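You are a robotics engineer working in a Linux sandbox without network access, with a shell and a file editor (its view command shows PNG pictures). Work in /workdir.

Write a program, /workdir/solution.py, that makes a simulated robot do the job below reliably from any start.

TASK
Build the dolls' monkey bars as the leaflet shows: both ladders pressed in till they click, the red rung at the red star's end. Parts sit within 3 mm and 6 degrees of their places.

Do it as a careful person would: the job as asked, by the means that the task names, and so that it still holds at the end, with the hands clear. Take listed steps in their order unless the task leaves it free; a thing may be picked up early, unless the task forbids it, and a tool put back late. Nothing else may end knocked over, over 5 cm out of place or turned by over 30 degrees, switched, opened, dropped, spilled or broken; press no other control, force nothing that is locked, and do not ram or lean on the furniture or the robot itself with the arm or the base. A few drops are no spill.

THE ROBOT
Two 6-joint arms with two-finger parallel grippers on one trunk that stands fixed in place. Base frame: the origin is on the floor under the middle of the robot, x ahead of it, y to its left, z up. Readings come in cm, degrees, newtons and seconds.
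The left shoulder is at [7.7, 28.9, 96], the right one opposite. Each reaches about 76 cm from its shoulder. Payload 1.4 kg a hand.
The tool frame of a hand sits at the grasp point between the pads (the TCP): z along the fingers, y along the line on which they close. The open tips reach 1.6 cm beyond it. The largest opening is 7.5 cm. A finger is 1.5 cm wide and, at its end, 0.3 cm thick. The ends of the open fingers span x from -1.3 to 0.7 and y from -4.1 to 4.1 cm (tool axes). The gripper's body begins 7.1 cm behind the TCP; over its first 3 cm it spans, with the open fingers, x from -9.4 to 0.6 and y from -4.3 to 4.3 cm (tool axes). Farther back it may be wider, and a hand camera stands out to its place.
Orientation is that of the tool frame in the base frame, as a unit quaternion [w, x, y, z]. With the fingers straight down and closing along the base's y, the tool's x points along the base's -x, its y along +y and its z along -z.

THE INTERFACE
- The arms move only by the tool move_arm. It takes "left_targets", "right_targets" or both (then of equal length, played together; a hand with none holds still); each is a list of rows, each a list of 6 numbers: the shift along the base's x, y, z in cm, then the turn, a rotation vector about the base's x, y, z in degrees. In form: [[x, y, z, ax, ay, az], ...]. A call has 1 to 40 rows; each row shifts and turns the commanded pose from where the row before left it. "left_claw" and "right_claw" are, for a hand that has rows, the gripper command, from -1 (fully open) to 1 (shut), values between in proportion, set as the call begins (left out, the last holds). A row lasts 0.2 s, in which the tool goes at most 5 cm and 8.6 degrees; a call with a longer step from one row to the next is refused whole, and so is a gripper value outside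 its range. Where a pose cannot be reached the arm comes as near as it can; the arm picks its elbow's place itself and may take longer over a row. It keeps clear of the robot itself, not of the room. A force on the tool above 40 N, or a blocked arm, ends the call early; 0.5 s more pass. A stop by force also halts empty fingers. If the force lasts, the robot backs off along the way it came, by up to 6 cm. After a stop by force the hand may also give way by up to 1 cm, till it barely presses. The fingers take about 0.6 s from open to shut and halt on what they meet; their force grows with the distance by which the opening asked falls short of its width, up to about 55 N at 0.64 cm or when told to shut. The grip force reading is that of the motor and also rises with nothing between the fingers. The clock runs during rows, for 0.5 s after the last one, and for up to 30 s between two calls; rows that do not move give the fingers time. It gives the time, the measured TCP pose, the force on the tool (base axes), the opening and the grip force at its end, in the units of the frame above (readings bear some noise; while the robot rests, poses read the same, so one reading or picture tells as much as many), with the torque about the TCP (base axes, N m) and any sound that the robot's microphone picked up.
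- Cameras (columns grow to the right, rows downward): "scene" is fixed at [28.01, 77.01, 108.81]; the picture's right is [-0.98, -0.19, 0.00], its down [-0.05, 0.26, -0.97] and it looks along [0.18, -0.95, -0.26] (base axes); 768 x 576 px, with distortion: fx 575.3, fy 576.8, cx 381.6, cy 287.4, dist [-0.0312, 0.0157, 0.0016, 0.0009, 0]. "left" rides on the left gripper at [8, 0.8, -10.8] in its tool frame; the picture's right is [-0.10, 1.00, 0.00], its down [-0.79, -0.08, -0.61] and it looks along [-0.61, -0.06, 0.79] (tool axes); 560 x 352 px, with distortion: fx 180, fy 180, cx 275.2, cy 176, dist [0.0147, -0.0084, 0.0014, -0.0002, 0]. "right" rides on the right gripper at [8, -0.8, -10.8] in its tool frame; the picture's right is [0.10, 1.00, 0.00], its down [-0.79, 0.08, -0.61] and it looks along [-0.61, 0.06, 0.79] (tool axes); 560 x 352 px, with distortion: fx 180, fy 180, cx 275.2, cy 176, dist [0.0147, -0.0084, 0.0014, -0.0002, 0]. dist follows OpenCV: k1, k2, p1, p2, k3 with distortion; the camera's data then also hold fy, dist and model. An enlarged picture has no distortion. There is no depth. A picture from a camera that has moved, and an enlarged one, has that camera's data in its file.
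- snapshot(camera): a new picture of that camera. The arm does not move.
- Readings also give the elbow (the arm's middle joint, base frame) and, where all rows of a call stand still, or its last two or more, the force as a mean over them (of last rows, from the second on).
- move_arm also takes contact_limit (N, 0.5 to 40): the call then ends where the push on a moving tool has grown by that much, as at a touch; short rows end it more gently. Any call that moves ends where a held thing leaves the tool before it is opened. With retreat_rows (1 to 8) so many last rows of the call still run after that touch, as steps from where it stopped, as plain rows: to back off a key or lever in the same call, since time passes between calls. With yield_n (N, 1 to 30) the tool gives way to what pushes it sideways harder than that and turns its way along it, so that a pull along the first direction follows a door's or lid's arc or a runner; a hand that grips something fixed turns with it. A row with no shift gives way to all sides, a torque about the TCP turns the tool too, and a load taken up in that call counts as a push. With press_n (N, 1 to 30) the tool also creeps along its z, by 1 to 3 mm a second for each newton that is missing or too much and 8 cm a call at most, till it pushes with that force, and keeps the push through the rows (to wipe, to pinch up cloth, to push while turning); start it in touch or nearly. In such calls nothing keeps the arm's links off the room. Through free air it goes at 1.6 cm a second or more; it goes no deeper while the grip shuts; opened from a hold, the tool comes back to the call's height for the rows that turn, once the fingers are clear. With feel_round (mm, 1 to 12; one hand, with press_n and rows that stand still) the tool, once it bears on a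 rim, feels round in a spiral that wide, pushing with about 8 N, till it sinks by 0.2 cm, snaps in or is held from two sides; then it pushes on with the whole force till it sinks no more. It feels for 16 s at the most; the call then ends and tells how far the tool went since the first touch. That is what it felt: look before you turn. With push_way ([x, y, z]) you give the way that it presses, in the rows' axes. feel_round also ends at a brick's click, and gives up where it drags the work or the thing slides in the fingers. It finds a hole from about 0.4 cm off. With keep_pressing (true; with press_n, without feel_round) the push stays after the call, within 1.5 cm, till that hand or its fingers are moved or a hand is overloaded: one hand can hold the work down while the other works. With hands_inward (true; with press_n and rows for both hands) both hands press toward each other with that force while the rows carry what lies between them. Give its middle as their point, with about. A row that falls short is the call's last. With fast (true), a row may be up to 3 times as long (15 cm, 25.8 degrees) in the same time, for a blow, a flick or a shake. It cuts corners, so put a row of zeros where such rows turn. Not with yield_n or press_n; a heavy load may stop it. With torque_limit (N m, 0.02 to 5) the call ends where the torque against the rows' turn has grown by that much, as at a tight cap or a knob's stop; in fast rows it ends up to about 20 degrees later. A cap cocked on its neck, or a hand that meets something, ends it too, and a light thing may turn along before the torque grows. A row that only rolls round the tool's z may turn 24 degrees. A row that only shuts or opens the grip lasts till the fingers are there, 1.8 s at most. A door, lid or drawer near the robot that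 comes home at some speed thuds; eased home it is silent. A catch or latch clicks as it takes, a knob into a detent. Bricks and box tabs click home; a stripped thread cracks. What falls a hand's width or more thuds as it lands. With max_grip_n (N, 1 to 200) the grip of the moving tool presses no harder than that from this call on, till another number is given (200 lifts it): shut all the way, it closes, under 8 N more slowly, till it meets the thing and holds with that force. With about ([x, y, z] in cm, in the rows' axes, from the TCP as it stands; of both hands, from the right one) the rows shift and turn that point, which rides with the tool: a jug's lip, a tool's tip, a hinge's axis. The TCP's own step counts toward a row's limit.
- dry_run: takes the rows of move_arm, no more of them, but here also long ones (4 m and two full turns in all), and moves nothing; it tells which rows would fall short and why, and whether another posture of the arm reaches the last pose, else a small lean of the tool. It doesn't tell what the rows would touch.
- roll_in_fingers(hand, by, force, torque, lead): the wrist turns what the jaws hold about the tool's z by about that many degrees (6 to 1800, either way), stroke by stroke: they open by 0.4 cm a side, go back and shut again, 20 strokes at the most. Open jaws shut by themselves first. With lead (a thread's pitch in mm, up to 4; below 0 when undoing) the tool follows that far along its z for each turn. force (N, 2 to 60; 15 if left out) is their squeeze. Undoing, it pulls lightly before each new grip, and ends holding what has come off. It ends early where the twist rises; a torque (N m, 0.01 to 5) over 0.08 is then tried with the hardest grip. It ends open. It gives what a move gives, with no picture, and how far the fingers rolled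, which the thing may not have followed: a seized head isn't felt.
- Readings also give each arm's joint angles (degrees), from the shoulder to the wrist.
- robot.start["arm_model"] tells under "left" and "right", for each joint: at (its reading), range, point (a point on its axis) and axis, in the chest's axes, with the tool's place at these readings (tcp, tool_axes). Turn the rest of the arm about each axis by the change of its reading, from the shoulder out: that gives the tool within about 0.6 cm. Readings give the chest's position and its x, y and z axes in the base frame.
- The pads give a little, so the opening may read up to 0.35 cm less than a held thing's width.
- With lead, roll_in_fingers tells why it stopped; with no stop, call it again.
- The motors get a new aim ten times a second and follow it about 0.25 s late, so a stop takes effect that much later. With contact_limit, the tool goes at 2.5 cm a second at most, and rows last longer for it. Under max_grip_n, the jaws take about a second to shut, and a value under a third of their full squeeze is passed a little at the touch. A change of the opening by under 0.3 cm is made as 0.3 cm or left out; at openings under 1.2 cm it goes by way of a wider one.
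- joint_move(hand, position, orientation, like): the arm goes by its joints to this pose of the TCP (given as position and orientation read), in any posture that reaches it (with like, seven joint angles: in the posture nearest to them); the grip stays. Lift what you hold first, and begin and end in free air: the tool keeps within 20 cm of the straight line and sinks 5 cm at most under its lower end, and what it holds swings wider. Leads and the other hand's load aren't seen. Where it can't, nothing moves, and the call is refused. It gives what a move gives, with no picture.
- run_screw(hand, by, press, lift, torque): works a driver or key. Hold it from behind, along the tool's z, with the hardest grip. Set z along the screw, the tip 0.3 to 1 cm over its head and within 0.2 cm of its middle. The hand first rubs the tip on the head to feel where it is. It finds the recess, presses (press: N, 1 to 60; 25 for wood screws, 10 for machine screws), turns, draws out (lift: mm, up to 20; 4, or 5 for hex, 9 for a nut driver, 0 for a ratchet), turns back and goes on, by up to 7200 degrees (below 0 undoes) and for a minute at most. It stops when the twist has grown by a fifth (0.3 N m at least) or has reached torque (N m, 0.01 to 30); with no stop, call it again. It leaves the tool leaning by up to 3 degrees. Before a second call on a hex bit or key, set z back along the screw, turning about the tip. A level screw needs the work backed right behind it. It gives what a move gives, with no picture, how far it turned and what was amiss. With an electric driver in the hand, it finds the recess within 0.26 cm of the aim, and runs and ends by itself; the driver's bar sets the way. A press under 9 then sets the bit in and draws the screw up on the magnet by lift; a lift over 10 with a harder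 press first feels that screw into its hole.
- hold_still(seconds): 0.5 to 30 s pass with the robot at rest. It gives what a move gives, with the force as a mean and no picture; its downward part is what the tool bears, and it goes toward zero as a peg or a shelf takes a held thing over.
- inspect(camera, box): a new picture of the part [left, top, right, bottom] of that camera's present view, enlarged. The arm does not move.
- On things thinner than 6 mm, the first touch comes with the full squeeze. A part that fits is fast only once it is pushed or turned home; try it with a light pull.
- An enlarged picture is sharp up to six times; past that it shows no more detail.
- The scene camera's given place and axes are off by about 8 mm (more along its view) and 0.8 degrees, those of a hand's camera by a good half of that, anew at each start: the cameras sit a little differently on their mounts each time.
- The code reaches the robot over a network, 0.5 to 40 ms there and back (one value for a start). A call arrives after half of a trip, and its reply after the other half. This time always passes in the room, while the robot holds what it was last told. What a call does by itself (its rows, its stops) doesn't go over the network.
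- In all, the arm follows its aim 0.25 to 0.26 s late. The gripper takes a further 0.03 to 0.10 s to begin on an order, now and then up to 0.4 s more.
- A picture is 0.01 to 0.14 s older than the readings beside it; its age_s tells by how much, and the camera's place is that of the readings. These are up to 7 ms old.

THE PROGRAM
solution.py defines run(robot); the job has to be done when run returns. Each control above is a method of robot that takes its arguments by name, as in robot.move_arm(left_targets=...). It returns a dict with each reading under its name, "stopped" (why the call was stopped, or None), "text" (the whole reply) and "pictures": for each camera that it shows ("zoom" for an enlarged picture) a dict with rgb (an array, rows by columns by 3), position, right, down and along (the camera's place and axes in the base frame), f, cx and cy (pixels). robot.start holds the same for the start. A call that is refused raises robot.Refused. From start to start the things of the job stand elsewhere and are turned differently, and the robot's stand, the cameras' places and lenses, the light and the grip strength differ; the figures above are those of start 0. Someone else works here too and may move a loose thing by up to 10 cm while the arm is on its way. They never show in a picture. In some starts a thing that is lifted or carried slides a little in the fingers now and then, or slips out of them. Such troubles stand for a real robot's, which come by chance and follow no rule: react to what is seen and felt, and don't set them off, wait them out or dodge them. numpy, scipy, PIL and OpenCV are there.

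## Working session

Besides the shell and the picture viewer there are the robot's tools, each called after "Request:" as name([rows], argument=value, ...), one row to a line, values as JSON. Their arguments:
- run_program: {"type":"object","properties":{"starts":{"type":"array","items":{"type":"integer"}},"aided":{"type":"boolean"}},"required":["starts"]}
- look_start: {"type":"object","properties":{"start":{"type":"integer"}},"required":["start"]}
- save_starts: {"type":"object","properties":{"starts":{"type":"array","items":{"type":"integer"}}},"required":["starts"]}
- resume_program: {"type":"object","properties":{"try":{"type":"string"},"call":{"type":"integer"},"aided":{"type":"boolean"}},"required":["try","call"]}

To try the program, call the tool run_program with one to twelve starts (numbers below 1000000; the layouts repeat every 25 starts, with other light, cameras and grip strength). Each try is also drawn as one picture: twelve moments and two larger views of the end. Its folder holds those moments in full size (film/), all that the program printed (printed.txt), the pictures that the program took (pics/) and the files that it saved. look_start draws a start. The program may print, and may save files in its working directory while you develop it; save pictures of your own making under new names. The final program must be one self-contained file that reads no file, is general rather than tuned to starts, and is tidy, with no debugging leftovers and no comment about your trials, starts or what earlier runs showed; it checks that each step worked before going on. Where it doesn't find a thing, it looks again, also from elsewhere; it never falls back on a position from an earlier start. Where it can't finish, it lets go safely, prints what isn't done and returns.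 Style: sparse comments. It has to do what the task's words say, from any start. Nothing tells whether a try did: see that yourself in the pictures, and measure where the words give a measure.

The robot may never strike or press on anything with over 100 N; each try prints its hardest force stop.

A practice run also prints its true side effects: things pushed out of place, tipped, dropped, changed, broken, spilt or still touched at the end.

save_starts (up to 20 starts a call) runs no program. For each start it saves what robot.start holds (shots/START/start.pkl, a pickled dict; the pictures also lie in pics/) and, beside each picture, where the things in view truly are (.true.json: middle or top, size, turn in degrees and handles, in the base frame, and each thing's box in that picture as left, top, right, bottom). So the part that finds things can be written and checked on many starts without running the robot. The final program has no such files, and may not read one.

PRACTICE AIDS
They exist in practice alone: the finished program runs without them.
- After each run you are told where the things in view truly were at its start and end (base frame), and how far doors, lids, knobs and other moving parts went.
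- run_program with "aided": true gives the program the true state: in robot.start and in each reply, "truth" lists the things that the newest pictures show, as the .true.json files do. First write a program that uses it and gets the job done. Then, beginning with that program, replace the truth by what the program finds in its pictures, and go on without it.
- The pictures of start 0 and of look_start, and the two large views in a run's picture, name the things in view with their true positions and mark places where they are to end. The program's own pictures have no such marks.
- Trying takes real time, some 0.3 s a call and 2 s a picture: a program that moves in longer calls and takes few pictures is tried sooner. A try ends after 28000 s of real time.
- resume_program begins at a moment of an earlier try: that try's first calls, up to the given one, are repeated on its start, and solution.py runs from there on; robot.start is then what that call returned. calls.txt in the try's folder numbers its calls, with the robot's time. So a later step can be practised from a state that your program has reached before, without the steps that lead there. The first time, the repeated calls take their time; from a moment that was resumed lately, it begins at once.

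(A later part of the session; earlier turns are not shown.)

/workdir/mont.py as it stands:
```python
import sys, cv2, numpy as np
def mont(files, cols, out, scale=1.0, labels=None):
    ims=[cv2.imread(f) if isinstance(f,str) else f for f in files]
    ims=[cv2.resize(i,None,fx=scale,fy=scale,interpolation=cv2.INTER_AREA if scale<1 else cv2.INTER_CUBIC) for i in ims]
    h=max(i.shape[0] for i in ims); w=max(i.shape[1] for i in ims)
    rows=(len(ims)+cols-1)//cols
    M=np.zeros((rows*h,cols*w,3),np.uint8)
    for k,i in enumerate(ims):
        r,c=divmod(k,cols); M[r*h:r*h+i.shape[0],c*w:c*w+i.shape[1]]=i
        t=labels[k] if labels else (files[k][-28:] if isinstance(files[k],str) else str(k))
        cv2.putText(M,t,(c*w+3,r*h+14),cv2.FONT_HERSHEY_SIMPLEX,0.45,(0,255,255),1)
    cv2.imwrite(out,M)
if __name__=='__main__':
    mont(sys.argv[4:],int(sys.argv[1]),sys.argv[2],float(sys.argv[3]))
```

```bash
cd /workdir && ls -la . src exp && wc -l src/*.py exp/dev.py && cat src/a_kin.py src/b_shapes.py
```

```text
.:
total 232
drwxr-xr-x 10 agent agent  4096 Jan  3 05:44 .
drwxr-xr-x 22 root  root   4096 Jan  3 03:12 ..
drwxr-xr-x  2 agent agent  4096 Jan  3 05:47 __pycache__
-rw-r--r--  1 agent agent  1831 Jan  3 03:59 an2.py
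-rw-r--r--  1 agent agent   816 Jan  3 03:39 cal1.py
-rw-r--r--  1 agent agent  1551 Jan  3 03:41 cal2.py
-rw-r--r--  1 agent agent  1622 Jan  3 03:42 cal3.py
-rw-r--r--  1 agent agent  2214 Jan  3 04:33 cal4.py
-rw-r--r--  1 agent agent  1872 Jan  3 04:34 cal5.py
-rw-r--r--  1 agent agent  1914 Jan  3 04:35 cal6.py
-rw-r--r--  1 agent agent  1688 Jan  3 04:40 cal7.py
-rw-r--r--  1 agent agent  1712 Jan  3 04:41 cal8.py
-rw-r--r--  1 agent agent  3447 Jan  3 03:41 cal_base.pkl
-rw-r--r--  1 agent agent  2776 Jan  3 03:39 dev.py
drwxr-xr-x  2 agent agent  4096 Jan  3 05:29 exp
-rw-r--r--  1 agent agent  1765 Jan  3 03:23 geo0.py
-rw-r--r--  1 agent agent  1454 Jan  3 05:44 layouts.py
-rw-r--r--  1 agent agent  3736 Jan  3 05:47 lib.py
-rwxr-xr-x  1 agent agent    96 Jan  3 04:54 mk.sh
-rw-r--r--  1 agent agent   809 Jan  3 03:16 mont.py
-rw-r--r--  1 agent agent 10156 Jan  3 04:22 old_c_see.py
-rw-r--r--  1 agent agent  3982 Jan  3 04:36 old_g_world.py
drwxr-xr-x  2 agent agent  4096 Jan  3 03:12 pics
-rw-r--r--  1 agent agent  1422 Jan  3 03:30 rect.py
drwxr-xr-x 28 agent agent  4096 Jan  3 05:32 runs
-rw-r--r--  1 agent agent  6901 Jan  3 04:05 shapes_dev.py
drwxr-xr-x 42 agent agent  4096 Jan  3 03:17 shots
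-rw-r--r--  1 agent agent   409 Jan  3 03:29 show.py
-rw-r--r--  1 agent agent 83869 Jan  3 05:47 solution.py
drwxr-xr-x  2 agent agent  4096 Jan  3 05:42 src
drwxr-xr-x  3 agent agent  4096 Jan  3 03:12 start0
-rw-r--r--  1 agent agent   820 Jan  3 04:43 t.py
-rw-r--r--  1 agent agent  1695 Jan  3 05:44 t2.py
-rw-r--r--  1 agent agent  1712 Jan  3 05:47 t_plan.py
drwxr-xr-x  2 agent agent  4096 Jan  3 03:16 v

exp:
total 48
drwxr-xr-x  2 agent agent 4096 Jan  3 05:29 .
drwxr-xr-x 10 agent agent 4096 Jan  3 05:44 ..
-rw-r--r--  1 agent agent 2642 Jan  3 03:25 base.py
-rw-r--r--  1 agent agent 2391 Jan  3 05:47 dev.py
-rw-r--r--  1 agent agent 2463 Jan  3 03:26 e1.py
-rw-r--r--  1 agent agent  884 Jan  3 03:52 e2.py
-rw-r--r--  1 agent agent 1418 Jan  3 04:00 e3.py
-rw-r--r--  1 agent agent 1998 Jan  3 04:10 e4.py
-rw-r--r--  1 agent agent 1783 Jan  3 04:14 e5.py
-rw-r--r--  1 agent agent 1298 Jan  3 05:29 lad.py
-rw-r--r--  1 agent agent  770 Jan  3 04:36 s1.py
-rw-r--r--  1 agent agent 1128 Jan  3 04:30 s2.py

src:
total 100
drwxr-xr-x  2 agent agent  4096 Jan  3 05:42 .
drwxr-xr-x 10 agent agent  4096 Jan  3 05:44 ..
-rw-r--r--  1 agent agent  5037 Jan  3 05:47 a_kin.py
-rw-r--r--  1 agent agent  8173 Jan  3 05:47 b_shapes.py
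-rw-r--r--  1 agent agent 10378 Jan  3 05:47 c_see.py
-rw-r--r--  1 agent agent 11551 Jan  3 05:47 d_arm.py
-rw-r--r--  1 agent agent  3390 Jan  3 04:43 e_plan.py
-rw-r--r--  1 agent agent  6207 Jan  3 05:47 f_find.py
-rw-r--r--  1 agent agent  7374 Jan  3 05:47 g_parts.py
-rw-r--r--  1 agent agent 13553 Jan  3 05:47 h_world.py
-rw-r--r--  1 agent agent  3964 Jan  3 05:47 i_choose.py
-rw-r--r--  1 agent agent 11851 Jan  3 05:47 j_job.py
  152 src/a_kin.py
  175 src/b_shapes.py
  199 src/c_see.py
  232 src/d_arm.py
   75 src/e_plan.py
  130 src/f_find.py
  155 src/g_parts.py
  265 src/h_world.py
   78 src/i_choose.py
  264 src/j_job.py
   40 exp/dev.py
 1765 total
"""Builds the dolls' monkey bars: two ladders, two rails and five rungs."""
import collections
import copy
import functools
import heapq
import itertools
import math

import cv2
import numpy as np
from scipy import ndimage
from scipy.optimize import least_squares
from scipy.spatial.transform import Rotation

EX, EY, EZ = np.eye(3)
HANDS = ('left', 'right')


# ---------------------------------------------------------------- geometry (cm, degrees)

def unit(v):
    return v / (np.linalg.norm(v, axis=-1, keepdims=True) + 1e-12)


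def rot(vector):
    return cv2.Rodrigues(np.radians(np.asarray(vector, float)))[0]


def rotvec(R):
    axis = np.array([R[2, 1] - R[1, 2], R[0, 2] - R[2, 0], R[1, 0] - R[0, 1]]) / 2
    sine, cosine = np.linalg.norm(axis), (np.trace(R[:3, :3]) - 1) / 2
    if cosine < -0.99:
        return Rotation.from_matrix(R[:3, :3]).as_rotvec(degrees=True)
    return axis * math.degrees(math.atan2(sine, cosine)) / max(sine, 1e-12)


def pose(p=(0, 0, 0), R=None):
    T = np.eye(4)
    T[:3, 3] = p
    if R is not None:
        T[:3, :3] = R
    return T


def turn(x=0.0, y=0.0, z=0.0):
    return pose(R=rot([x, y, z]))


def shift(x=0.0, y=0.0, z=0.0):
    return pose((x, y, z))


def inv(T):
    return pose(-T[:3, :3].T @ T[:3, 3], T[:3, :3].T)


def apply(T, points):
    return np.asarray(points) @ T[:3, :3].T + T[:3, 3]


def gap(A, B):
    """Shift and turn, in the common frame, that take pose A to pose B."""
    return np.r_[B[:3, 3] - A[:3, 3], rotvec(B[:3, :3] @ A[:3, :3].T)]


def moved(T, step):
    return pose(T[:3, 3] + step[:3], rot(step[3:]) @ T[:3, :3] if len(step) > 3 else T[:3, :3])


def raised(T, height):
    return shift(z=height) @ T


def lever(arm):
    """Maps a body's shift and turn to the shift of a point that lies this far from its origin."""
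    return np.hstack([np.eye(3), np.radians(np.cross(np.eye(3), arm)).T])


def apart(A, B):
    d = gap(A, B)
    return np.linalg.norm(d[:3]), np.linalg.norm(d[3:])


def angle(a, b):
    return math.degrees(math.acos(np.clip(unit(a) @ unit(b), -1, 1)))


def heading(v):
    return math.degrees(math.atan2(v[1], v[0]))


def ramp(x, low, high):
    return np.clip((x - low) / (high - low), 0, 1)


def reaching(p, bearing=0.0, lean=0.0):
    """Tool pose with the fingers leaning from straight down toward a bearing."""
    return pose(p, rot([0, 0, bearing]) @ rot([0, 180 - lean, 0]))


# ---------------------------------------------------------------- the arms

UPPER_ARM, FOREARM, WRIST, HAND_LENGTH, TCP_OFFSET = 26.4, (-6.0, 24.5), 7.4, 16.63, 4.4
FOREARM_LENGTH = math.hypot(*FOREARM)
JOINT_LOW = np.array([-148, -88, 16, -88, -88, -118.0])
JOINT_HIGH = np.array([173, 118, 175, 88, 88, 118.0])


class Kinematics:
    """Joints: swing, shoulder, elbow, wrist pitch, wrist yaw (0 straight), roll; right-handed for both arms."""

    def __init__(self, root):
        self.root, self.back = root, inv(root)

    def frames(self, q):
        shoulder = self.root @ turn(z=q[0]) @ shift(x=2) @ turn(y=q[1])
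        elbow = shoulder @ shift(z=UPPER_ARM) @ turn(y=q[2])
        pitch = elbow @ shift(FOREARM[0], 0, FOREARM[1]) @ turn(y=q[3])
        yaw = pitch @ shift(z=WRIST) @ turn(x=q[4])
        return shoulder, elbow, pitch, yaw, yaw @ turn(z=q[5]) @ shift(TCP_OFFSET, 0, HAND_LENGTH)

    def forward(self, q):
        return self.frames(q)[-1]

    def jacobian(self, q):
        """The tool's shift and turn for one degree of each joint."""
        shoulder, elbow, pitch, yaw, tool = self.frames(q)
        axes = np.array([self.root[:3, 2], shoulder[:3, 1], elbow[:3, 1], pitch[:3, 1], yaw[:3, 0], yaw[:3, 2]])
        places = np.array([F[:3, 3] for F in (self.root, shoulder, elbow, pitch, yaw, yaw)])
        return np.hstack([np.radians(np.cross(axes, tool[:3, 3] - places)), axes]).T

    def inverse(self, T):
        """Joints for a tool pose, whatever their ranges, or None where the arm is too short."""
        T = self.back @ T
        x, z = T[:3, 0], T[:3, 2]
        p = T[:3, 3] - HAND_LENGTH * z - TCP_OFFSET * x
        swing = math.atan2(p[1], p[0])
        c, s = math.cos(swing), math.sin(swing)
        out, side = z[0] * c + z[1] * s, z[1] * c - z[0] * s
        pitch = math.atan2(out, z[2]) % (2 * math.pi)
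        r = math.hypot(p[0], p[1]) - 2 - WRIST * math.sin(pitch)
        h = p[2] - WRIST * math.cos(pitch)
        bend = (r * r + h * h - UPPER_ARM ** 2 - FOREARM_LENGTH ** 2) / (2 * UPPER_ARM * FOREARM_LENGTH)
        if abs(bend) >= 1:
            return None
        bend = math.acos(bend)
        shoulder = math.atan2(r, h) - math.atan2(FOREARM_LENGTH * math.sin(bend),
                                                 UPPER_ARM + FOREARM_LENGTH * math.cos(bend))
        elbow = bend - math.atan2(*FOREARM)
        axis = np.array([math.cos(pitch) * c, math.cos(pitch) * s, -math.sin(pitch)])
        roll = math.atan2(-axis @ T[:3, 1], axis @ x)
        return np.degrees([swing, shoulder, elbow, pitch - shoulder - elbow, -math.asin(min(max(side, -1), 1)), roll])


# ---------------------------------------------------------------- the kit

TABLE, BASE_TOP, PLATE = 74.0, 75.2, 0.73
SPAN, SOCKET, SEAT = 10.2, 1.17, 0.06
TAB, SHOULDER, PEG_TOP, PEG_X = 1.12, 13.9, 15.9, 3.0
BARS = (1.7, 4.77, 7.57, 10.37, 13.37)
RAIL_HALF, NOTCH_FLOOR, NOTCH_PITCH, NECK = 0.9, -0.1, 3.4, 0.33
RUNG_ORDER = ('red', 'orange', 'yellow', 'green', 'blue')

HUES = {'purple': (290, 30, 0.22), 'tan': (38, 20, 0.2), 'red': (358, 13, 0.45), 'orange': (25, 10, 0.5),
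        'yellow': (46, 10, 0.55), 'green': (100, 32, 0.4), 'blue': (219, 18, 0.55)}


def hsv(rgb):
    flat = np.ascontiguousarray(rgb, np.float32).reshape(-1, 1, 3)
    return np.moveaxis(cv2.cvtColor(flat, cv2.COLOR_RGB2HSV).reshape(np.shape(rgb)), -1, 0)


def tint(rgb, colour):
    """The saturation of colours (0..1, any leading shape) as far as their hue is the named one."""
    (hue, sat, val), (centre, width, _) = hsv(rgb), HUES[colour]
    return ramp(np.abs((hue - centre + 180) % 360 - 180), width * 1.3, width * 0.8) * sat * ramp(val, 0.06, 0.14)


def likeness(rgb, colour):
    """How well colours fit a named colour, from 0 to 1."""
    if colour in HUES:
        return ramp(tint(rgb, colour) / HUES[colour][2], 0.7, 1.15)
    _, sat, val = hsv(rgb)
    if colour == 'dark':
        return ramp(sat, 0.45, 0.3) * ramp(val, 0.5, 0.35)
    cool = (rgb[..., 2] - rgb[..., 0]) / (val + 0.02)
    return ramp(sat, 0.34, 0.24) * ramp(cool, 0.2, 0.1) * ramp(val, 0.2, 0.33)


def coloured_edge(colour):
    def test(inner, outer):
        a, b, least = tint(inner, colour), tint(outer, colour), 0.09 + 0.25 * HUES[colour][2]
        return ramp(a, least, least + 0.1) * (0.15 + 0.85 * ramp(b / (a + 1e-3), 0.85, 0.55))

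    return test


def white_edge(inner, outer):
    return likeness(inner, 'white') * (0.35 + 0.65 * ramp(inner.sum(-1) - outer.sum(-1), -0.05, 0.1))


def dark_edge(inner, outer):
    return likeness(inner, 'dark') * ramp(outer.sum(-1) - inner.sum(-1), 0.05, 0.3)


def pale_spot(inner, outer):
    return likeness(outer, 'tan') * ramp(inner[..., 2] - outer[..., 2], 0.02, 0.08)


def red_spot(inner, outer):
    return likeness(outer, 'tan') * ramp(outer[..., 1] - inner[..., 1], 0.05, 0.15)


def hollow(inner, outer):
    return ramp((outer.sum(-1) - inner.sum(-1)) / (outer.sum(-1) + 0.1), 0.08, 0.25)


class Shape:
    """A union of convex pieces, with painted or cut loops on its faces and a test for each kind of edge."""

    def __init__(self, colour, pieces, marks=(), test=None, ignored=None, ends=()):
        self.colour, self.ignored, self.ends = colour, ignored, ends
        clouds = list(pieces) + [loop for loop, _, _ in marks]
        self.points = np.vstack(clouds)
        stops = np.cumsum([len(c) for c in clouds])
        spans = [np.arange(e - len(c), e) for c, e in zip(clouds, stops)]
        self.pieces = spans[:len(pieces)]
        self.tests = [test or coloured_edge(colour)] + [t for _, _, t in marks]
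        self.marks = [(s, m[1], k + 1) for k, (s, m) in enumerate(zip(spans[len(pieces):], marks))]
        self.boxes = np.array([[p.min(0), p.max(0)] for p in pieces])
        self.bounds = np.array([self.points.min(0), self.points.max(0)])
        self.middle, self.corners = self.bounds.mean(0), np.array(list(itertools.product(*self.bounds.T)))

    def between(self, samples):
        t = samples[:, 2:3]
        return self.points[samples[:, 0].astype(int)] * (1 - t) + self.points[samples[:, 1].astype(int)] * t


OCTANT = unit(np.array([v for v in itertools.product((0, 0.5, 1), repeat=3) if max(v) == 1]))


def block(x, y, z, radius):
    """Surface points of a box with rounded edges."""
    ends = np.sort(np.array([x, y, z], float))
    return np.vstack([ends[[0, 1, 2], k] + (2 * np.array(k) - 1) * radius * (OCTANT - 1)
                      for k in itertools.product((0, 1), repeat=3)])


def circle(radius, z=0.0, x=0.0, y=0.0, squash=1.0):
    a = np.linspace(0, 2 * np.pi, 32, endpoint=False)
    return np.column_stack([x + radius * squash * np.cos(a), y + radius * np.sin(a), np.full(len(a), z)])


def lathe(profile, x=0.0, y=0.0):
    return np.vstack([circle(radius, z, x, y) for z, radius in profile])


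def base_shape():
    """Origin in the middle of the plate's top, the star toward +y."""
    rim = [(-PLATE, 2.11), (0.06 - PLATE, 2.25), (0.2 - PLATE, 2.31), (-0.2, 2.31), (-0.06, 2.25), (0, 2.11)]
    plate = np.vstack([lathe(rim, x, y) for x in (-3.48, 3.48) for y in (-11.69, 11.69)])
    sockets = [block((-2.82, 2.82), (y - 1, y + 1), (-0.2, SOCKET), 0.12) for y in (-SPAN, SPAN)]
    dots = [(circle(0.79, 0, -0.8 * (-1) ** k, 2.2 * k - 7.01, 0.573), EZ, pale_spot) for k in range(6)]
    a = np.radians(np.add.outer(np.arange(5) * 72, [-4.8, 0, 4.8, 36]).ravel())
    r = np.tile([2.07, 2.13, 2.07, 1.213], 5)
    star = np.column_stack([r * np.cos(a) - 2.99, r * np.sin(a) + 6.22, 0 * a])
    mouth = np.array([[-1, -1, 0], [1, -1, 0], [1, 1, 0], [-1, 1, 0]]) * [2.434, 0.638, 0]
    mouths = [(mouth + [0, y, SOCKET - 0.03], EZ, hollow) for y in (-SPAN, SPAN)]
    return Shape('tan', [plate] + sockets, dots + [(star, EZ, red_spot)] + mouths)


def ladder_shape():
    """Origin under the tab, x across the ladder."""
    thick, wide, inner, sill, pitch, window = (-0.59, 0.59), 3.65, 2.35, 2.32, 2.8, 2.1
    stiles = [block((s * inner, s * wide), thick, (TAB, SHOULDER), 0.19) for s in (-1, 1)]
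    lows = [TAB] + [sill + k * pitch + window for k in range(4)]
    highs = [sill + k * pitch for k in range(4)] + [SHOULDER]
    bars = [block((-wide, wide), thick, z, 0.19) for z in zip(lows, highs)]
    pegs = [lathe([(SHOULDER - 0.3, 0.41), (PEG_TOP - 0.17, 0.41), (PEG_TOP, 0.3)], x) for x in (-PEG_X, PEG_X)]
    tab = block((-2.4, 2.4), (-0.6, 0.6), (0, TAB + 0.3), 0.12)

    def window_corners(p):
        x, z = np.abs(p[:, 0]), (p[:, 2] - sill) % pitch
        return ((x > inner - 0.55) & (x < inner + 0.2) & (p[:, 2] > sill - 0.2) & (p[:, 2] < SHOULDER - 0.6)
                & ((z < 0.55) | (z > window - 0.55)))

    return Shape('purple', stiles + bars + pegs + [tab], ignored=window_corners)


def rail_shape():
    """Origin in the middle, x along the rail, the notches toward +z."""
    thick, half = (-0.59, 0.59), RAIL_HALF
    pieces = [block((-SPAN, SPAN), thick, (-half, NOTCH_FLOOR), 0.05)]
    for k in range(-3, 3):
        a, b = k * NOTCH_PITCH + 0.4 * (k > -3), (k + 1) * NOTCH_PITCH - 0.4 * (k < 2)
        pieces.append(np.vstack([block((a, b), thick, (-half, half - 0.2), 0.05),
                                 block((a + 0.11, b - 0.11), thick, (0, half), 0.05)]))
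    pieces += [lathe([(-half, 0.86), (0.05 - half, 0.91), (half - 0.05, 0.91), (half, 0.86)], x) for x in (-SPAN, SPAN)]
    holes = [(circle(0.51, up * half, x), up * EZ, hollow) for x in (-SPAN, SPAN) for up in (-1, 1)]
    return Shape('white', pieces, holes, white_edge, ends=(-SPAN - 0.5, SPAN + 0.5))


def rung_shape(colour):
    """Origin in the middle, x along the rung."""
    pieces = [lathe([(-2.25, NECK), (-2, 0.6), (2, 0.6), (2.25, NECK)]), lathe([(-4, NECK), (4, NECK)])]
    pieces += [lathe([(s * 3.74, NECK), (s * 4, 0.61), (s * 4.29, 0.61), (s * 4.5, 0.39)]) for s in (-1, 1)]
    return Shape(colour, [p[:, [2, 0, 1]] for p in pieces], ends=(-4.5, 4.5))


# A finger's sections along the tool's z: z, front and back edge in x, inner and outer face beyond the opening.
FINGER = np.array([[1.6, 0.55, -0.55, 0.04, 0.26], [1.5, 0.65, -0.65, 0.01, 0.3], [-1.04, 0.65, -2.78, 0.08, 0.72],
                   [-3.5, 0.65, -4.65, 0.17, 1.69], [-7, 0.65, -9.4, 0.17, 2.5]])


def finger_pieces(opening, sections):
    def corners(side, rows):
        return np.array([[x, side * (opening / 2 + y), z] for z, front, back, inner, outer in rows for x, y in
                         ((front, inner + 0.08), (front - 0.1, inner), (front, outer), (back, inner), (back, outer))])

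    return [corners(side, FINGER[a:b]) for side in (-1, 1) for a, b in sections]


def fingertip_shape(opening):
    return Shape('dark', finger_pieces(opening, ((0, 3), (2, 4))), test=dark_edge, ignored=lambda p: p[:, 2] < -3.3)


BASE, LADDER, RAIL = base_shape(), ladder_shape(), rail_shape()
```

```bash
cd /workdir && cat src/c_see.py src/d_arm.py
```

```text
# ---------------------------------------------------------------- fitting shapes to pictures

def play(shifts, turns):
    """Information matrix of a pose that is known within these shifts and turns."""
    return np.diag(1 / np.r_[np.ones(3) * shifts, np.ones(3) * turns] ** 2)


FIXED = play(1e-3, 1e-3)


class Body:
    """A shape (None for a camera) at a pose; a fit moves it as far as its play allows."""

    def __init__(self, shape, T, freedom=FIXED):
        self.shape, self.T, self.anchor, self.freedom = shape, T, T, freedom
        self.share, self.count, self.known = 0.0, 0, freedom

    def seen(self, share=0.6, count=35):
        return self.share >= share and self.count >= count


class View:
    """An undistorted picture, its camera, and how near the robot's own parts are at each pixel."""

    def __init__(self, picture, camera):
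        self.rgb, self.camera = picture['rgb'].astype(np.float32) / 255, camera
        self.f, self.centre = picture['f'], np.array([picture['cx'], picture['cy']])
        self.size = np.array(self.rgb.shape[1::-1])
        self.cover = np.full(self.rgb.shape[:2], 1e3, np.float32)

    def project(self, points):
        c = apply(inv(self.camera.T), points)
        return c[..., :2] / np.maximum(c[..., 2:], 0.5) * self.f + self.centre, c[..., 2]

    def within(self, uv, margin=2):
        return np.all((uv > margin) & (uv < self.size - 1 - margin), -1)

    def sample(self, uv, image):
        flat = uv.reshape(-1, 2)
        padded = np.zeros((-(-len(flat) // 1024) * 1024, 2), np.float32)
        padded[:len(flat)] = flat
        out = cv2.remap(image, padded.reshape(-1, 1024, 2), None, cv2.INTER_LINEAR, borderMode=cv2.BORDER_REPLICATE)
        return out.reshape(-1, *image.shape[2:])[:len(flat)].reshape(*uv.shape[:-1], *image.shape[2:])

    def shows(self, uv, depth):
        return self.within(uv, 4) & (depth > 1) & (self.sample(uv, self.cover) > depth)

    def fill(self, image, points, value):
        uv, depth = self.project(points)
        if np.sum(depth > 1) > 2:
            hull = cv2.convexHull(np.round(np.clip(uv[depth > 1], -2e4, 2e4) * 8).astype(np.int32))
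            cv2.fillConvexPoly(image, hull, value, shift=3)

    def hide(self, pieces):
        depths = [max(self.project(p)[1].min() - 0.5, 0.0) for p in pieces]
        for k in np.argsort(depths)[::-1]:
            self.fill(self.cover, pieces[k], float(depths[k]))
        self.cover = cv2.erode(self.cover, np.ones((9, 9), np.uint8))


def blocked(eye, points, boxes):
    """Which sight lines from the eye to the points pass through one of the boxes (low and high corners)."""
    d = (points - eye)[:, None]
    d = np.where(np.abs(d) < 1e-9, 1e-9, d)
    a, b = (boxes[:, 0] - eye) / d, (boxes[:, 1] - eye) / d
    enter, leave = np.minimum(a, b).max(-1), np.maximum(a, b).min(-1)
    return ((enter < leave) & (leave > 0) & (enter < 1 - 0.12 / np.linalg.norm(d, axis=-1))).any(1)


def contour(body, view, others, spacing):
    """Visible outline samples: corner indices, blend between them, outward normals and the kind of each."""
    shape, eye = body.shape, view.camera.T[:3, 3]
    uv, depth = view.project(apply(body.T, shape.corners))
    if depth.min() > 1 and (np.any(uv.max(0) < 0) or np.any(uv.min(0) > view.size)):
        return np.zeros((0, 6))
    placed, local_eye = apply(body.T, shape.points), apply(inv(body.T), eye)
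    uv, depth = view.project(placed)
    loops = [(piece[cv2.convexHull(uv[piece].astype(np.float32), returnPoints=False)[:, 0]], 0)
             for piece in shape.pieces if depth[piece].min() > 1]
    loops += [(loop, kind) for loop, facing, kind in shape.marks
              if depth[loop].min() > 1 and unit(local_eye - shape.points[loop[0]]) @ facing > 0.12]
    found = [np.zeros((0, 6))]
    for loop, kind in loops:
        if np.any(uv[loop].max(0) < 0) or np.any(uv[loop].min(0) > view.size):
            continue
        after = np.roll(loop, -1)
        edges = uv[after] - uv[loop]
        lengths = np.linalg.norm(edges, axis=1) + 1e-9
        ends = np.cumsum(lengths)
        at = np.arange(spacing / 2, min(ends[-1], 9000), spacing)
        k = np.searchsorted(ends, at)
        sense = np.sign(np.sum(uv[loop, 0] * edges[:, 1] - uv[loop, 1] * edges[:, 0]))
        t = 1 - (ends[k] - at) / lengths[k]
        t = t * depth[loop[k]] / (t * depth[loop[k]] + (1 - t) * depth[after[k]])
        normal = sense * edges[k][:, ::-1] * [1, -1] / lengths[k, None]
        found.append(np.column_stack([loop[k], after[k], t, normal, np.full(len(k), kind)]))
    found = np.vstack(found)
    if len(found):
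        found = found[view.shows(*view.project(apply(body.T, shape.between(found))))]
    if not len(found):
        return found
    local = shape.between(found)
    world, own = apply(body.T, local), np.zeros(view.cover.shape, np.uint8)
    for piece in shape.pieces:
        view.fill(own, placed[piece], 1)
    outside = view.sample(view.project(world)[0] + 2.2 * found[:, 3:5], own) == 0
    keep = np.where(found[:, 5] == 0, outside, ~blocked(local_eye, local, shape.boxes + [[0.02], [-0.02]]))
    if shape.ignored:
        keep &= ~shape.ignored(local)
    for other in others:
        back = inv(other.T)
        keep &= ~blocked(apply(back, eye), apply(back, world), other.shape.boxes + [[-0.05], [0.05]])
    return found[keep]


class Edges:
    """For each outline sample of a body in a view, the three likeliest edges within reach (cm) along its normal."""

    def __init__(self, body, view, samples, reach):
        self.body, self.view = body, view
        self.local, self.normals, kinds = body.shape.between(samples), samples[:, 3:5], samples[:, 5]
        at, depth = view.project(apply(body.T, self.local))
        self.scale = view.f / np.median(depth)
        self.reach = int(np.clip(reach * self.scale, 3, 45))
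        steps = np.arange(-self.reach - 3, self.reach + 4, dtype=np.float32)
        line = at[:, None] + steps[:, None] * self.normals[:, None]
        along = (self.normals[:, ::-1] * [1, -1])[:, None]
        colours = sum(view.sample(line + k * along, view.rgb) for k in (-1.3, 0, 1.3)) / 3
        slope = np.linalg.norm(ndimage.gaussian_filter1d(colours, 0.8, axis=1, order=1), axis=-1)
        inner, outer = (colours[:, :-6] + colours[:, 1:-5]) / 2, (colours[:, 6:] + colours[:, 5:-1]) / 2
        fits = np.zeros(inner.shape[:2])
        for kind in np.unique(kinds):
            fits[kinds == kind] = body.shape.tests[int(kind)](inner[kinds == kind], outer[kinds == kind])
        before, here, after = slope[:, 2:-4], slope[:, 3:-3], slope[:, 4:-2]
        valid = (here > before) & (here >= after) & view.within(line[:, 3:-3])
        strengths = np.where(valid, fits * ramp(here, 0.006, 0.035) * (0.75 + np.minimum(here, 0.25)), 0)
        offsets = steps[3:-3] + 0.5 * (before - after) / np.minimum(before - 2 * here + after, -1e-9)
        best = np.argsort(-strengths, axis=1)[:, :3]
        self.strengths = np.take_along_axis(strengths, best, 1)
        self.edges = np.take_along_axis(offsets, best, 1) + np.sum(at * self.normals, 1, keepdims=True)
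        self.grain = max(0.9, 0.025 * self.scale)

    def residuals(self, width):
        """Pixel distances to the edges, their weights, and their change with the body's shift and turn."""
        view, T = self.view, self.body.T
        world = apply(T, self.local)
        at, depth = view.project(world)
        off = self.edges - np.sum(at * self.normals, 1, keepdims=True)
        weights = self.strengths / (1 + (off / width) ** 2) ** 2
        k = weights.argmax(1)[:, None]
        inward = -np.sum(self.normals * (at - view.centre), 1, keepdims=True)
        g = np.hstack([self.normals * view.f, inward]) / depth[:, None] @ view.camera.T[:3, :3].T
        J = np.hstack([g, np.radians(np.cross(world - T[:3, 3], g))])
        return np.take_along_axis(off, k, 1)[:, 0], np.take_along_axis(weights, k, 1)[:, 0], J

    def hits(self):
        off, weights, _ = self.residuals(1.6 * self.grain)
        return (np.abs(off) < 1.45 * self.grain) & (weights > 0.04)


def fit(bodies, views, reaches=(0.5, 0.25, 0.1), screens=()):
    """Moves bodies and cameras together till the outlines lie on the pictures' edges."""
    nodes = list(bodies) + list(dict.fromkeys(view.camera for view in views))
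    slots = {node: np.arange(6 * k, 6 * k + 6) for k, node in enumerate(nodes)}
    for reach in reaches:
        found = []
        for body, view in itertools.product(bodies, views):
            others = [b for b in (*bodies, *screens) if b is not body]
            samples = contour(body, view, others, 4.0 if reach == reaches[-1] else 6.0)
            if len(samples) > 2:
                found.append(Edges(body, view, samples, reach))
        for narrowing in np.geomspace(0.8, 0.25, 4):
            info, pull = np.zeros((6 * len(nodes),) * 2), np.zeros(6 * len(nodes))
            for node, at in slots.items():
                info[np.ix_(at, at)] = node.freedom
                pull[at] = node.freedom @ gap(node.T, node.anchor)
            for edges in found:
                width = max(edges.reach * narrowing, edges.grain)
                off, weights, J = edges.residuals(width)
                camera = edges.view.camera
                carried = np.vstack([lever(edges.body.T[:3, 3] - camera.T[:3, 3]), np.eye(6)[3:]])
                J, at = np.hstack([J, -J @ carried]), np.r_[slots[edges.body], slots[camera]]
                weights = weights / (1.5 * width) ** 2
                info[np.ix_(at, at)] += J.T @ (J * weights[:, None])
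                pull[at] += J.T @ (off * weights)
            step = np.linalg.solve(info, pull)
            for node, at in slots.items():
                node.T = moved(node.T, step[at])
    doubt = np.linalg.inv(info)
    for node, at in slots.items():
        own = [edges for edges in found if node in (edges.body, edges.view.camera)]
        hits = np.concatenate([[]] + [edges.hits() for edges in own])
        node.count, node.share = int(hits.sum()), hits.sum() / max(len(hits), 1)
        for end in node.shape.ends if node.shape and own else ():
            there = hits[np.abs(np.concatenate([edges.local[:, 0] for edges in own]) - end) < 1.2]
            node.share = min(node.share, there.mean() + 0.25 if len(there) > 9 else 1)
        node.known = np.linalg.inv(doubt[np.ix_(at, at)])


# ---------------------------------------------------------------- the robot

FRICTION = np.array([0.32, 0.75, 0.4, 0.35, 0.25, 0.28])
SLIP = np.array([0.06, 0.2, 0.15, 0.2, 0.2, 0.2])
STIFFNESS = np.radians([75, 75, 80, 16, 10, 10])
BACKLASH = np.array([0.13, 0, 0, 0, 0.04, 0])
JOINTS = np.arange(6)
FULL_OPENING = 7.5
CAMERA_PLAY = play(0.25, 0.35)
PALM = np.array([(x, y, -8.6, 1.6, 0.5) for x in np.linspace(-8.2, -0.6, 5) for y in (-3.1, 0, 3.1)])
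BALL = np.vstack([OCTANT * signs for signs in itertools.product((-1, 1), repeat=3)])


class Setback(Exception):
    """A step did not work out."""


def camera_pose(picture):
    axes = np.column_stack([picture['right'], picture['down'], picture['along']])
    return pose(picture['position'], Rotation.from_matrix(axes).as_matrix())


def placed(T, balls):
    return np.column_stack([apply(T, balls[:, :3]), balls[:, 3:]])


@functools.lru_cache(maxsize=None)
def hand_balls(opening):
    """The hand as balls in the tool frame: centre, radius and the room each needs; the camera's come last."""
    balls = []
    for z in (1.43, 1.0, 0.5, 0, -0.6, -1.3, -2.2, -3.3, -4.6, -6):
        front, back, inner, outer = (np.interp(-z, -FINGER[:, 0], FINGER[:, k]) for k in range(1, 5))
        r = (outer - inner) / 2
        for x in np.linspace(back + r, front - r, 3 if z > -1 else 4):
            balls += [(x, s * (opening / 2 + inner + r), z, r, 0.1 - 0.08 * min(z, 0)) for s in (-1, 1)]
    balls += list(PALM) + [(-4.4, 0, z, 3.1, 1) for z in (-11, -14, -17)]
    balls += [(x, 0, -12, 0.9, 0.6) for x in (0, 2, 4, 6)] + [(9, y, -11.7, 1.8, 0.6) for y in (-0.8, 0.8)]
    return np.array(balls)


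UPPER_ARM_BALLS = np.array([(0, 0, z, 4.5, 2) for z in np.linspace(0, UPPER_ARM, 5)])
FOREARM_BALLS = np.array([(-6 * min(z / 6, 1), 0, z, 4.2, 2) for z in np.linspace(4, FOREARM[1], 5)])
WRIST_BALLS = np.array([(-4, 0, 3, 3.6, 1.2), (-6.5, 0, WRIST, 3.6, 1.2)])


class Arm:
    """One arm, steered in joint space. Its true joints are the motors' readings plus calibrated offsets."""

    def __init__(self, rig, hand):
        start = rig.robot.start
        self.rig, self.hand, self.side = rig, hand, 1 if hand == 'left' else -1
        model = start['arm_model'][hand]
        foot = np.round(start['chest position'], 1) + [*model['point'][0][:2], 0]
        self.kin = self.drive = Kinematics(pose(foot))
        self.sense = np.sign(model['axis'][0][2])
        self.offsets, self.lag = np.zeros(6), np.array([-FRICTION, FRICTION])
        self.motors = self.command = None
        self.read(start)
        self.lens = start['pictures'][hand]
        self.mount = inv(self.T) @ camera_pose(self.lens)
        self.load = self.hold = self.grasp = None
        self.drift = np.eye(4)

    def read(self, reply):
        def value(name):
            return np.array(reply[f'{self.hand}_{name}'])

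        rough = (value('joint angles')[[0, 1, 3, 4, 5, 6]] - [0, 0, 0, 0, 90, 0]) * self.sense ** np.array([1, 0, 0, 0, 1, 1])
        tool = pose(value('position'), Rotation.from_quat(np.roll(value('orientation'), -1)).as_matrix())
        weights = 1 / np.repeat([0.01, 0.04], 3)
        A = np.vstack([self.drive.jacobian(rough) * weights[:, None], np.eye(6) / 0.03])
        b = np.r_[gap(self.drive.forward(rough), tool) * weights, np.zeros(6)]
        self.encoders = rough + np.linalg.lstsq(A, b, rcond=None)[0]
        if self.motors is None:
            self.motors = self.command = self.encoders
        pulled = np.where(np.abs(self.command - self.encoders) > 0.1, np.sign(self.command - self.encoders), 0)
        self.motors = np.clip(self.motors - 1e3 * pulled, self.encoders - BACKLASH, self.encoders + BACKLASH)
        self.opening, self.force = float(value('gripper_width')), value('wrist_force')

    @property
    def q(self):
        return self.motors + self.offsets

    @property
    def T(self):
        return self.kin.forward(self.q)

    def posture(self, T, margin=4.0):
        q = self.kin.inverse(T)
        return q if q is not None and self.slack(q) > margin else None

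    def slack(self, q):
        """How far the nearest joint is from its end."""
        return min((q - self.offsets - JOINT_LOW).min(), (JOINT_HIGH - q + self.offsets).min())

    def balls(self, q=None, opening=None):
        shoulder, elbow, pitch, _, tool = self.kin.frames(self.q if q is None else q)
        hand = hand_balls(round(self.opening if opening is None else opening, 1))
        return np.vstack([placed(shoulder, UPPER_ARM_BALLS), placed(elbow, FOREARM_BALLS), placed(pitch, WRIST_BALLS),
                          placed(tool, hand)])

    def laden(self, q=None):
        """The arm's balls with those of the part it holds."""
        q = self.q if q is None else q
        load = [placed(self.kin.forward(q) @ self.hold, self.load.balls)] if self.load else []
        return np.vstack([self.balls(q)] + load)

    def pieces(self, own_camera):
        """Convex pieces of the arm that hide things from a camera."""
        hand = finger_pieces(self.opening, ((0, 3), (2, 4), (3, 5))) + [block((-9.6, 1), (-4.7, 4.7), (-10.5, -6.7), 0.1)]
        big = [b for b in self.balls()[:-6 if own_camera else None] if b[3] > 1.7]
        return [apply(self.T, p) for p in hand] + [b[:3] + b[3] * BALL for b in big]

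    def send(self, commands, speed=3.5, **options):
        """Plays a path of motor commands as rows that start and end gently."""
        dense = [self.command]
        for command in commands:
            dense += list(np.linspace(dense[-1], command, int(np.abs(command - dense[-1]).max() / 2) + 2)[1:])
        poses = [self.drive.forward(q) for q in dense]
        steps = [max(np.array(apart(a, b)) / [speed, 2 * speed]) + 1e-9 for a, b in zip(poses, poses[1:])]
        way = np.r_[0, np.cumsum(steps)]
        count = math.ceil(way[-1]) + (2 if way[-1] > 0.7 else 0)
        pace = np.minimum(1, np.minimum(np.arange(count) + 1, count - np.arange(count)) * 0.35)
        marks = np.r_[0, np.cumsum(pace)] / pace.sum() * way[-1]
        stations = np.column_stack([np.interp(marks, way, joint) for joint in np.transpose(dense)])
        poses = [self.drive.forward(q) for q in stations]
        rows = [gap(a, b).tolist() for a, b in zip(poses, poses[1:])] + [[0.0] * 6]
        self.command = commands[-1]
        for first in range(0, len(rows), 40):
            stopped = self.rig.move(**{self.hand + '_targets': rows[first:first + 40]}, **options)
            if stopped:
                self.command = self.encoders
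                raise Setback(stopped)

    def travel(self, path, speed=3.5):
        lead = self.lag[(path[-1] > ([self.q] + path)[-2]).astype(int), JOINTS]
        self.send([q - self.offsets for q in path[:-1]] + [path[-1] - self.offsets + lead], speed)

    def follow(self, path, speed=1.5, least=SLIP * 0.7):
        """Goes through nearby postures, aiming beyond them by what friction is expected to take."""
        before, last = self.motors, path[-1] - self.q
        way, moving = (last > 0).astype(int), np.abs(last) > least
        self.send([np.where(moving, q - self.offsets + self.lag[way, JOINTS], self.command) for q in path], speed)
        stuck = np.abs(self.motors - before) < SLIP / 2
        change = 0.6 * (self.command - self.motors - self.lag[way, JOINTS]) + stuck * np.sign(last) * (SLIP + BACKLASH) / 2
        self.lag[way, JOINTS] += moving * change
        self.lag = np.clip(self.lag, [-2 * FRICTION - 0.3, -FRICTION / 2], [FRICTION / 2, 2 * FRICTION + 0.3])

    def line(self, T, speed=1.5):
        start, way = self.T, gap(self.T, T)
        count = math.ceil(max(np.linalg.norm(way[:3]), np.linalg.norm(way[3:]) / 3, 0.1))
        path = [self.posture(moved(start, way * (k + 1) / count), 1.0) for k in range(count)]
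        if any(q is None for q in path):
            raise Setback('a straight move is out of reach')
        self.follow(path, speed)

    def settle(self, T, points, leeway, tries=6):
        """Nudges single joints till the tool's points are within leeway (sideways, in height, in turn) of pose T."""
        for left in range(tries, -1, -1):
            now = self.T
            weights = np.vstack([lever(now[:3, :3] @ p) / np.array(leeway)[[0, 0, 1], None] for p in points]
                                + [np.eye(6)[3:] / leeway[2]])
            error = weights @ gap(now, T)
            if np.abs(error).max() < 1 or not left:
                return np.abs(error).max()
            self.follow([self.q + best_nudge(weights @ self.kin.jacobian(self.q), error)], least=0)

    def push(self, T, point, force, trim):
        """Loads the joints' springs so that a point of the tool, held at pose T, bears down with this force."""
        q = self.kin.inverse(T)
        J = self.kin.jacobian(q)
        torque = np.degrees(lever(T[:3, :3] @ point) @ J).T @ (-force * EZ) / 100
        self.send([q - self.offsets + torque / STIFFNESS + FRICTION * np.tanh(torque / 0.2) + np.linalg.solve(J, trim)], 1.5)

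    def grip(self, opening):
        self.send([self.command], **{self.hand + '_claw': 1 - 2 * opening / FULL_OPENING})

    def camera(self):
        return Body(None, self.T @ self.mount, CAMERA_PLAY)

    def picture(self, camera, points=None, margin=1.0):
        """An undistorted view, enlarged to these points."""
        size = np.array(self.lens['rgb'].shape[1::-1])
        low, high = np.zeros(2), size
        if points is not None:
            c = apply(inv(camera.T), points)
            depth = np.maximum(c[:, 2:], 2)
            uv = c[:, :2] / depth * self.lens['f'] + [self.lens['cx'], self.lens['cy']]
            rim = margin * self.lens['f'] / depth
            low, high = np.clip((uv - rim).min(0), 0, size), np.clip((uv + rim).max(0), 0, size)
            half = size / 2 * max(((high - low) / size).max(), 1 / 6)
            middle = np.clip((low + high) / 2, half, size - half)
            low, high = middle - half, middle + half
        reply = self.rig.robot.inspect(camera=self.hand, box=[int(round(v)) for v in (*low, *high)])
        view = View(reply['pictures']['zoom'], camera)
        view.hide([p for arm in self.rig.arms for p in arm.pieces(arm is self)])
        return view

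    def looking(self, eye, target, roll=0.0):
        """Tool pose that puts the camera at eye, with the target in the free part of its picture."""
        sight = np.asarray(target, float) - eye
        R = reaching((0, 0, 0), heading(sight), angle(sight, -EZ) - 19)[:3, :3]
        R = rot(unit(sight) * roll) @ R
        return pose(eye - R @ self.mount[:3, 3], R)


def best_nudge(A, error):
    """The joint steps that best take up an error, given that each joint that moves also slips at random."""
    scatter, options = (np.linalg.norm(A, axis=0) * SLIP) ** 2, []
    for used in list(itertools.product((0, 1), repeat=6))[1:]:
        B = A * used
        step = np.linalg.solve(B.T @ B + 0.3 * np.eye(6), B.T @ error)
        options.append((np.sum((error - B @ step) ** 2) + scatter @ used + 0.3 * step @ step, tuple(step)))
    return np.array(min(options)[1])


class Rig:
    def __init__(self, robot):
        self.robot, self.clicked = robot, False
        self.arms = [Arm(self, hand) for hand in HANDS]

    def other(self, arm):
        return self.arms[arm is self.arms[0]]

    def move(self, **rows):
        reply = self.robot.move_arm(**rows)
        for arm in self.arms:
            arm.read(reply)
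        self.clicked |= any(word in str(reply.get('heard')) for word in ('snap', 'click'))
        return reply['stopped']
```

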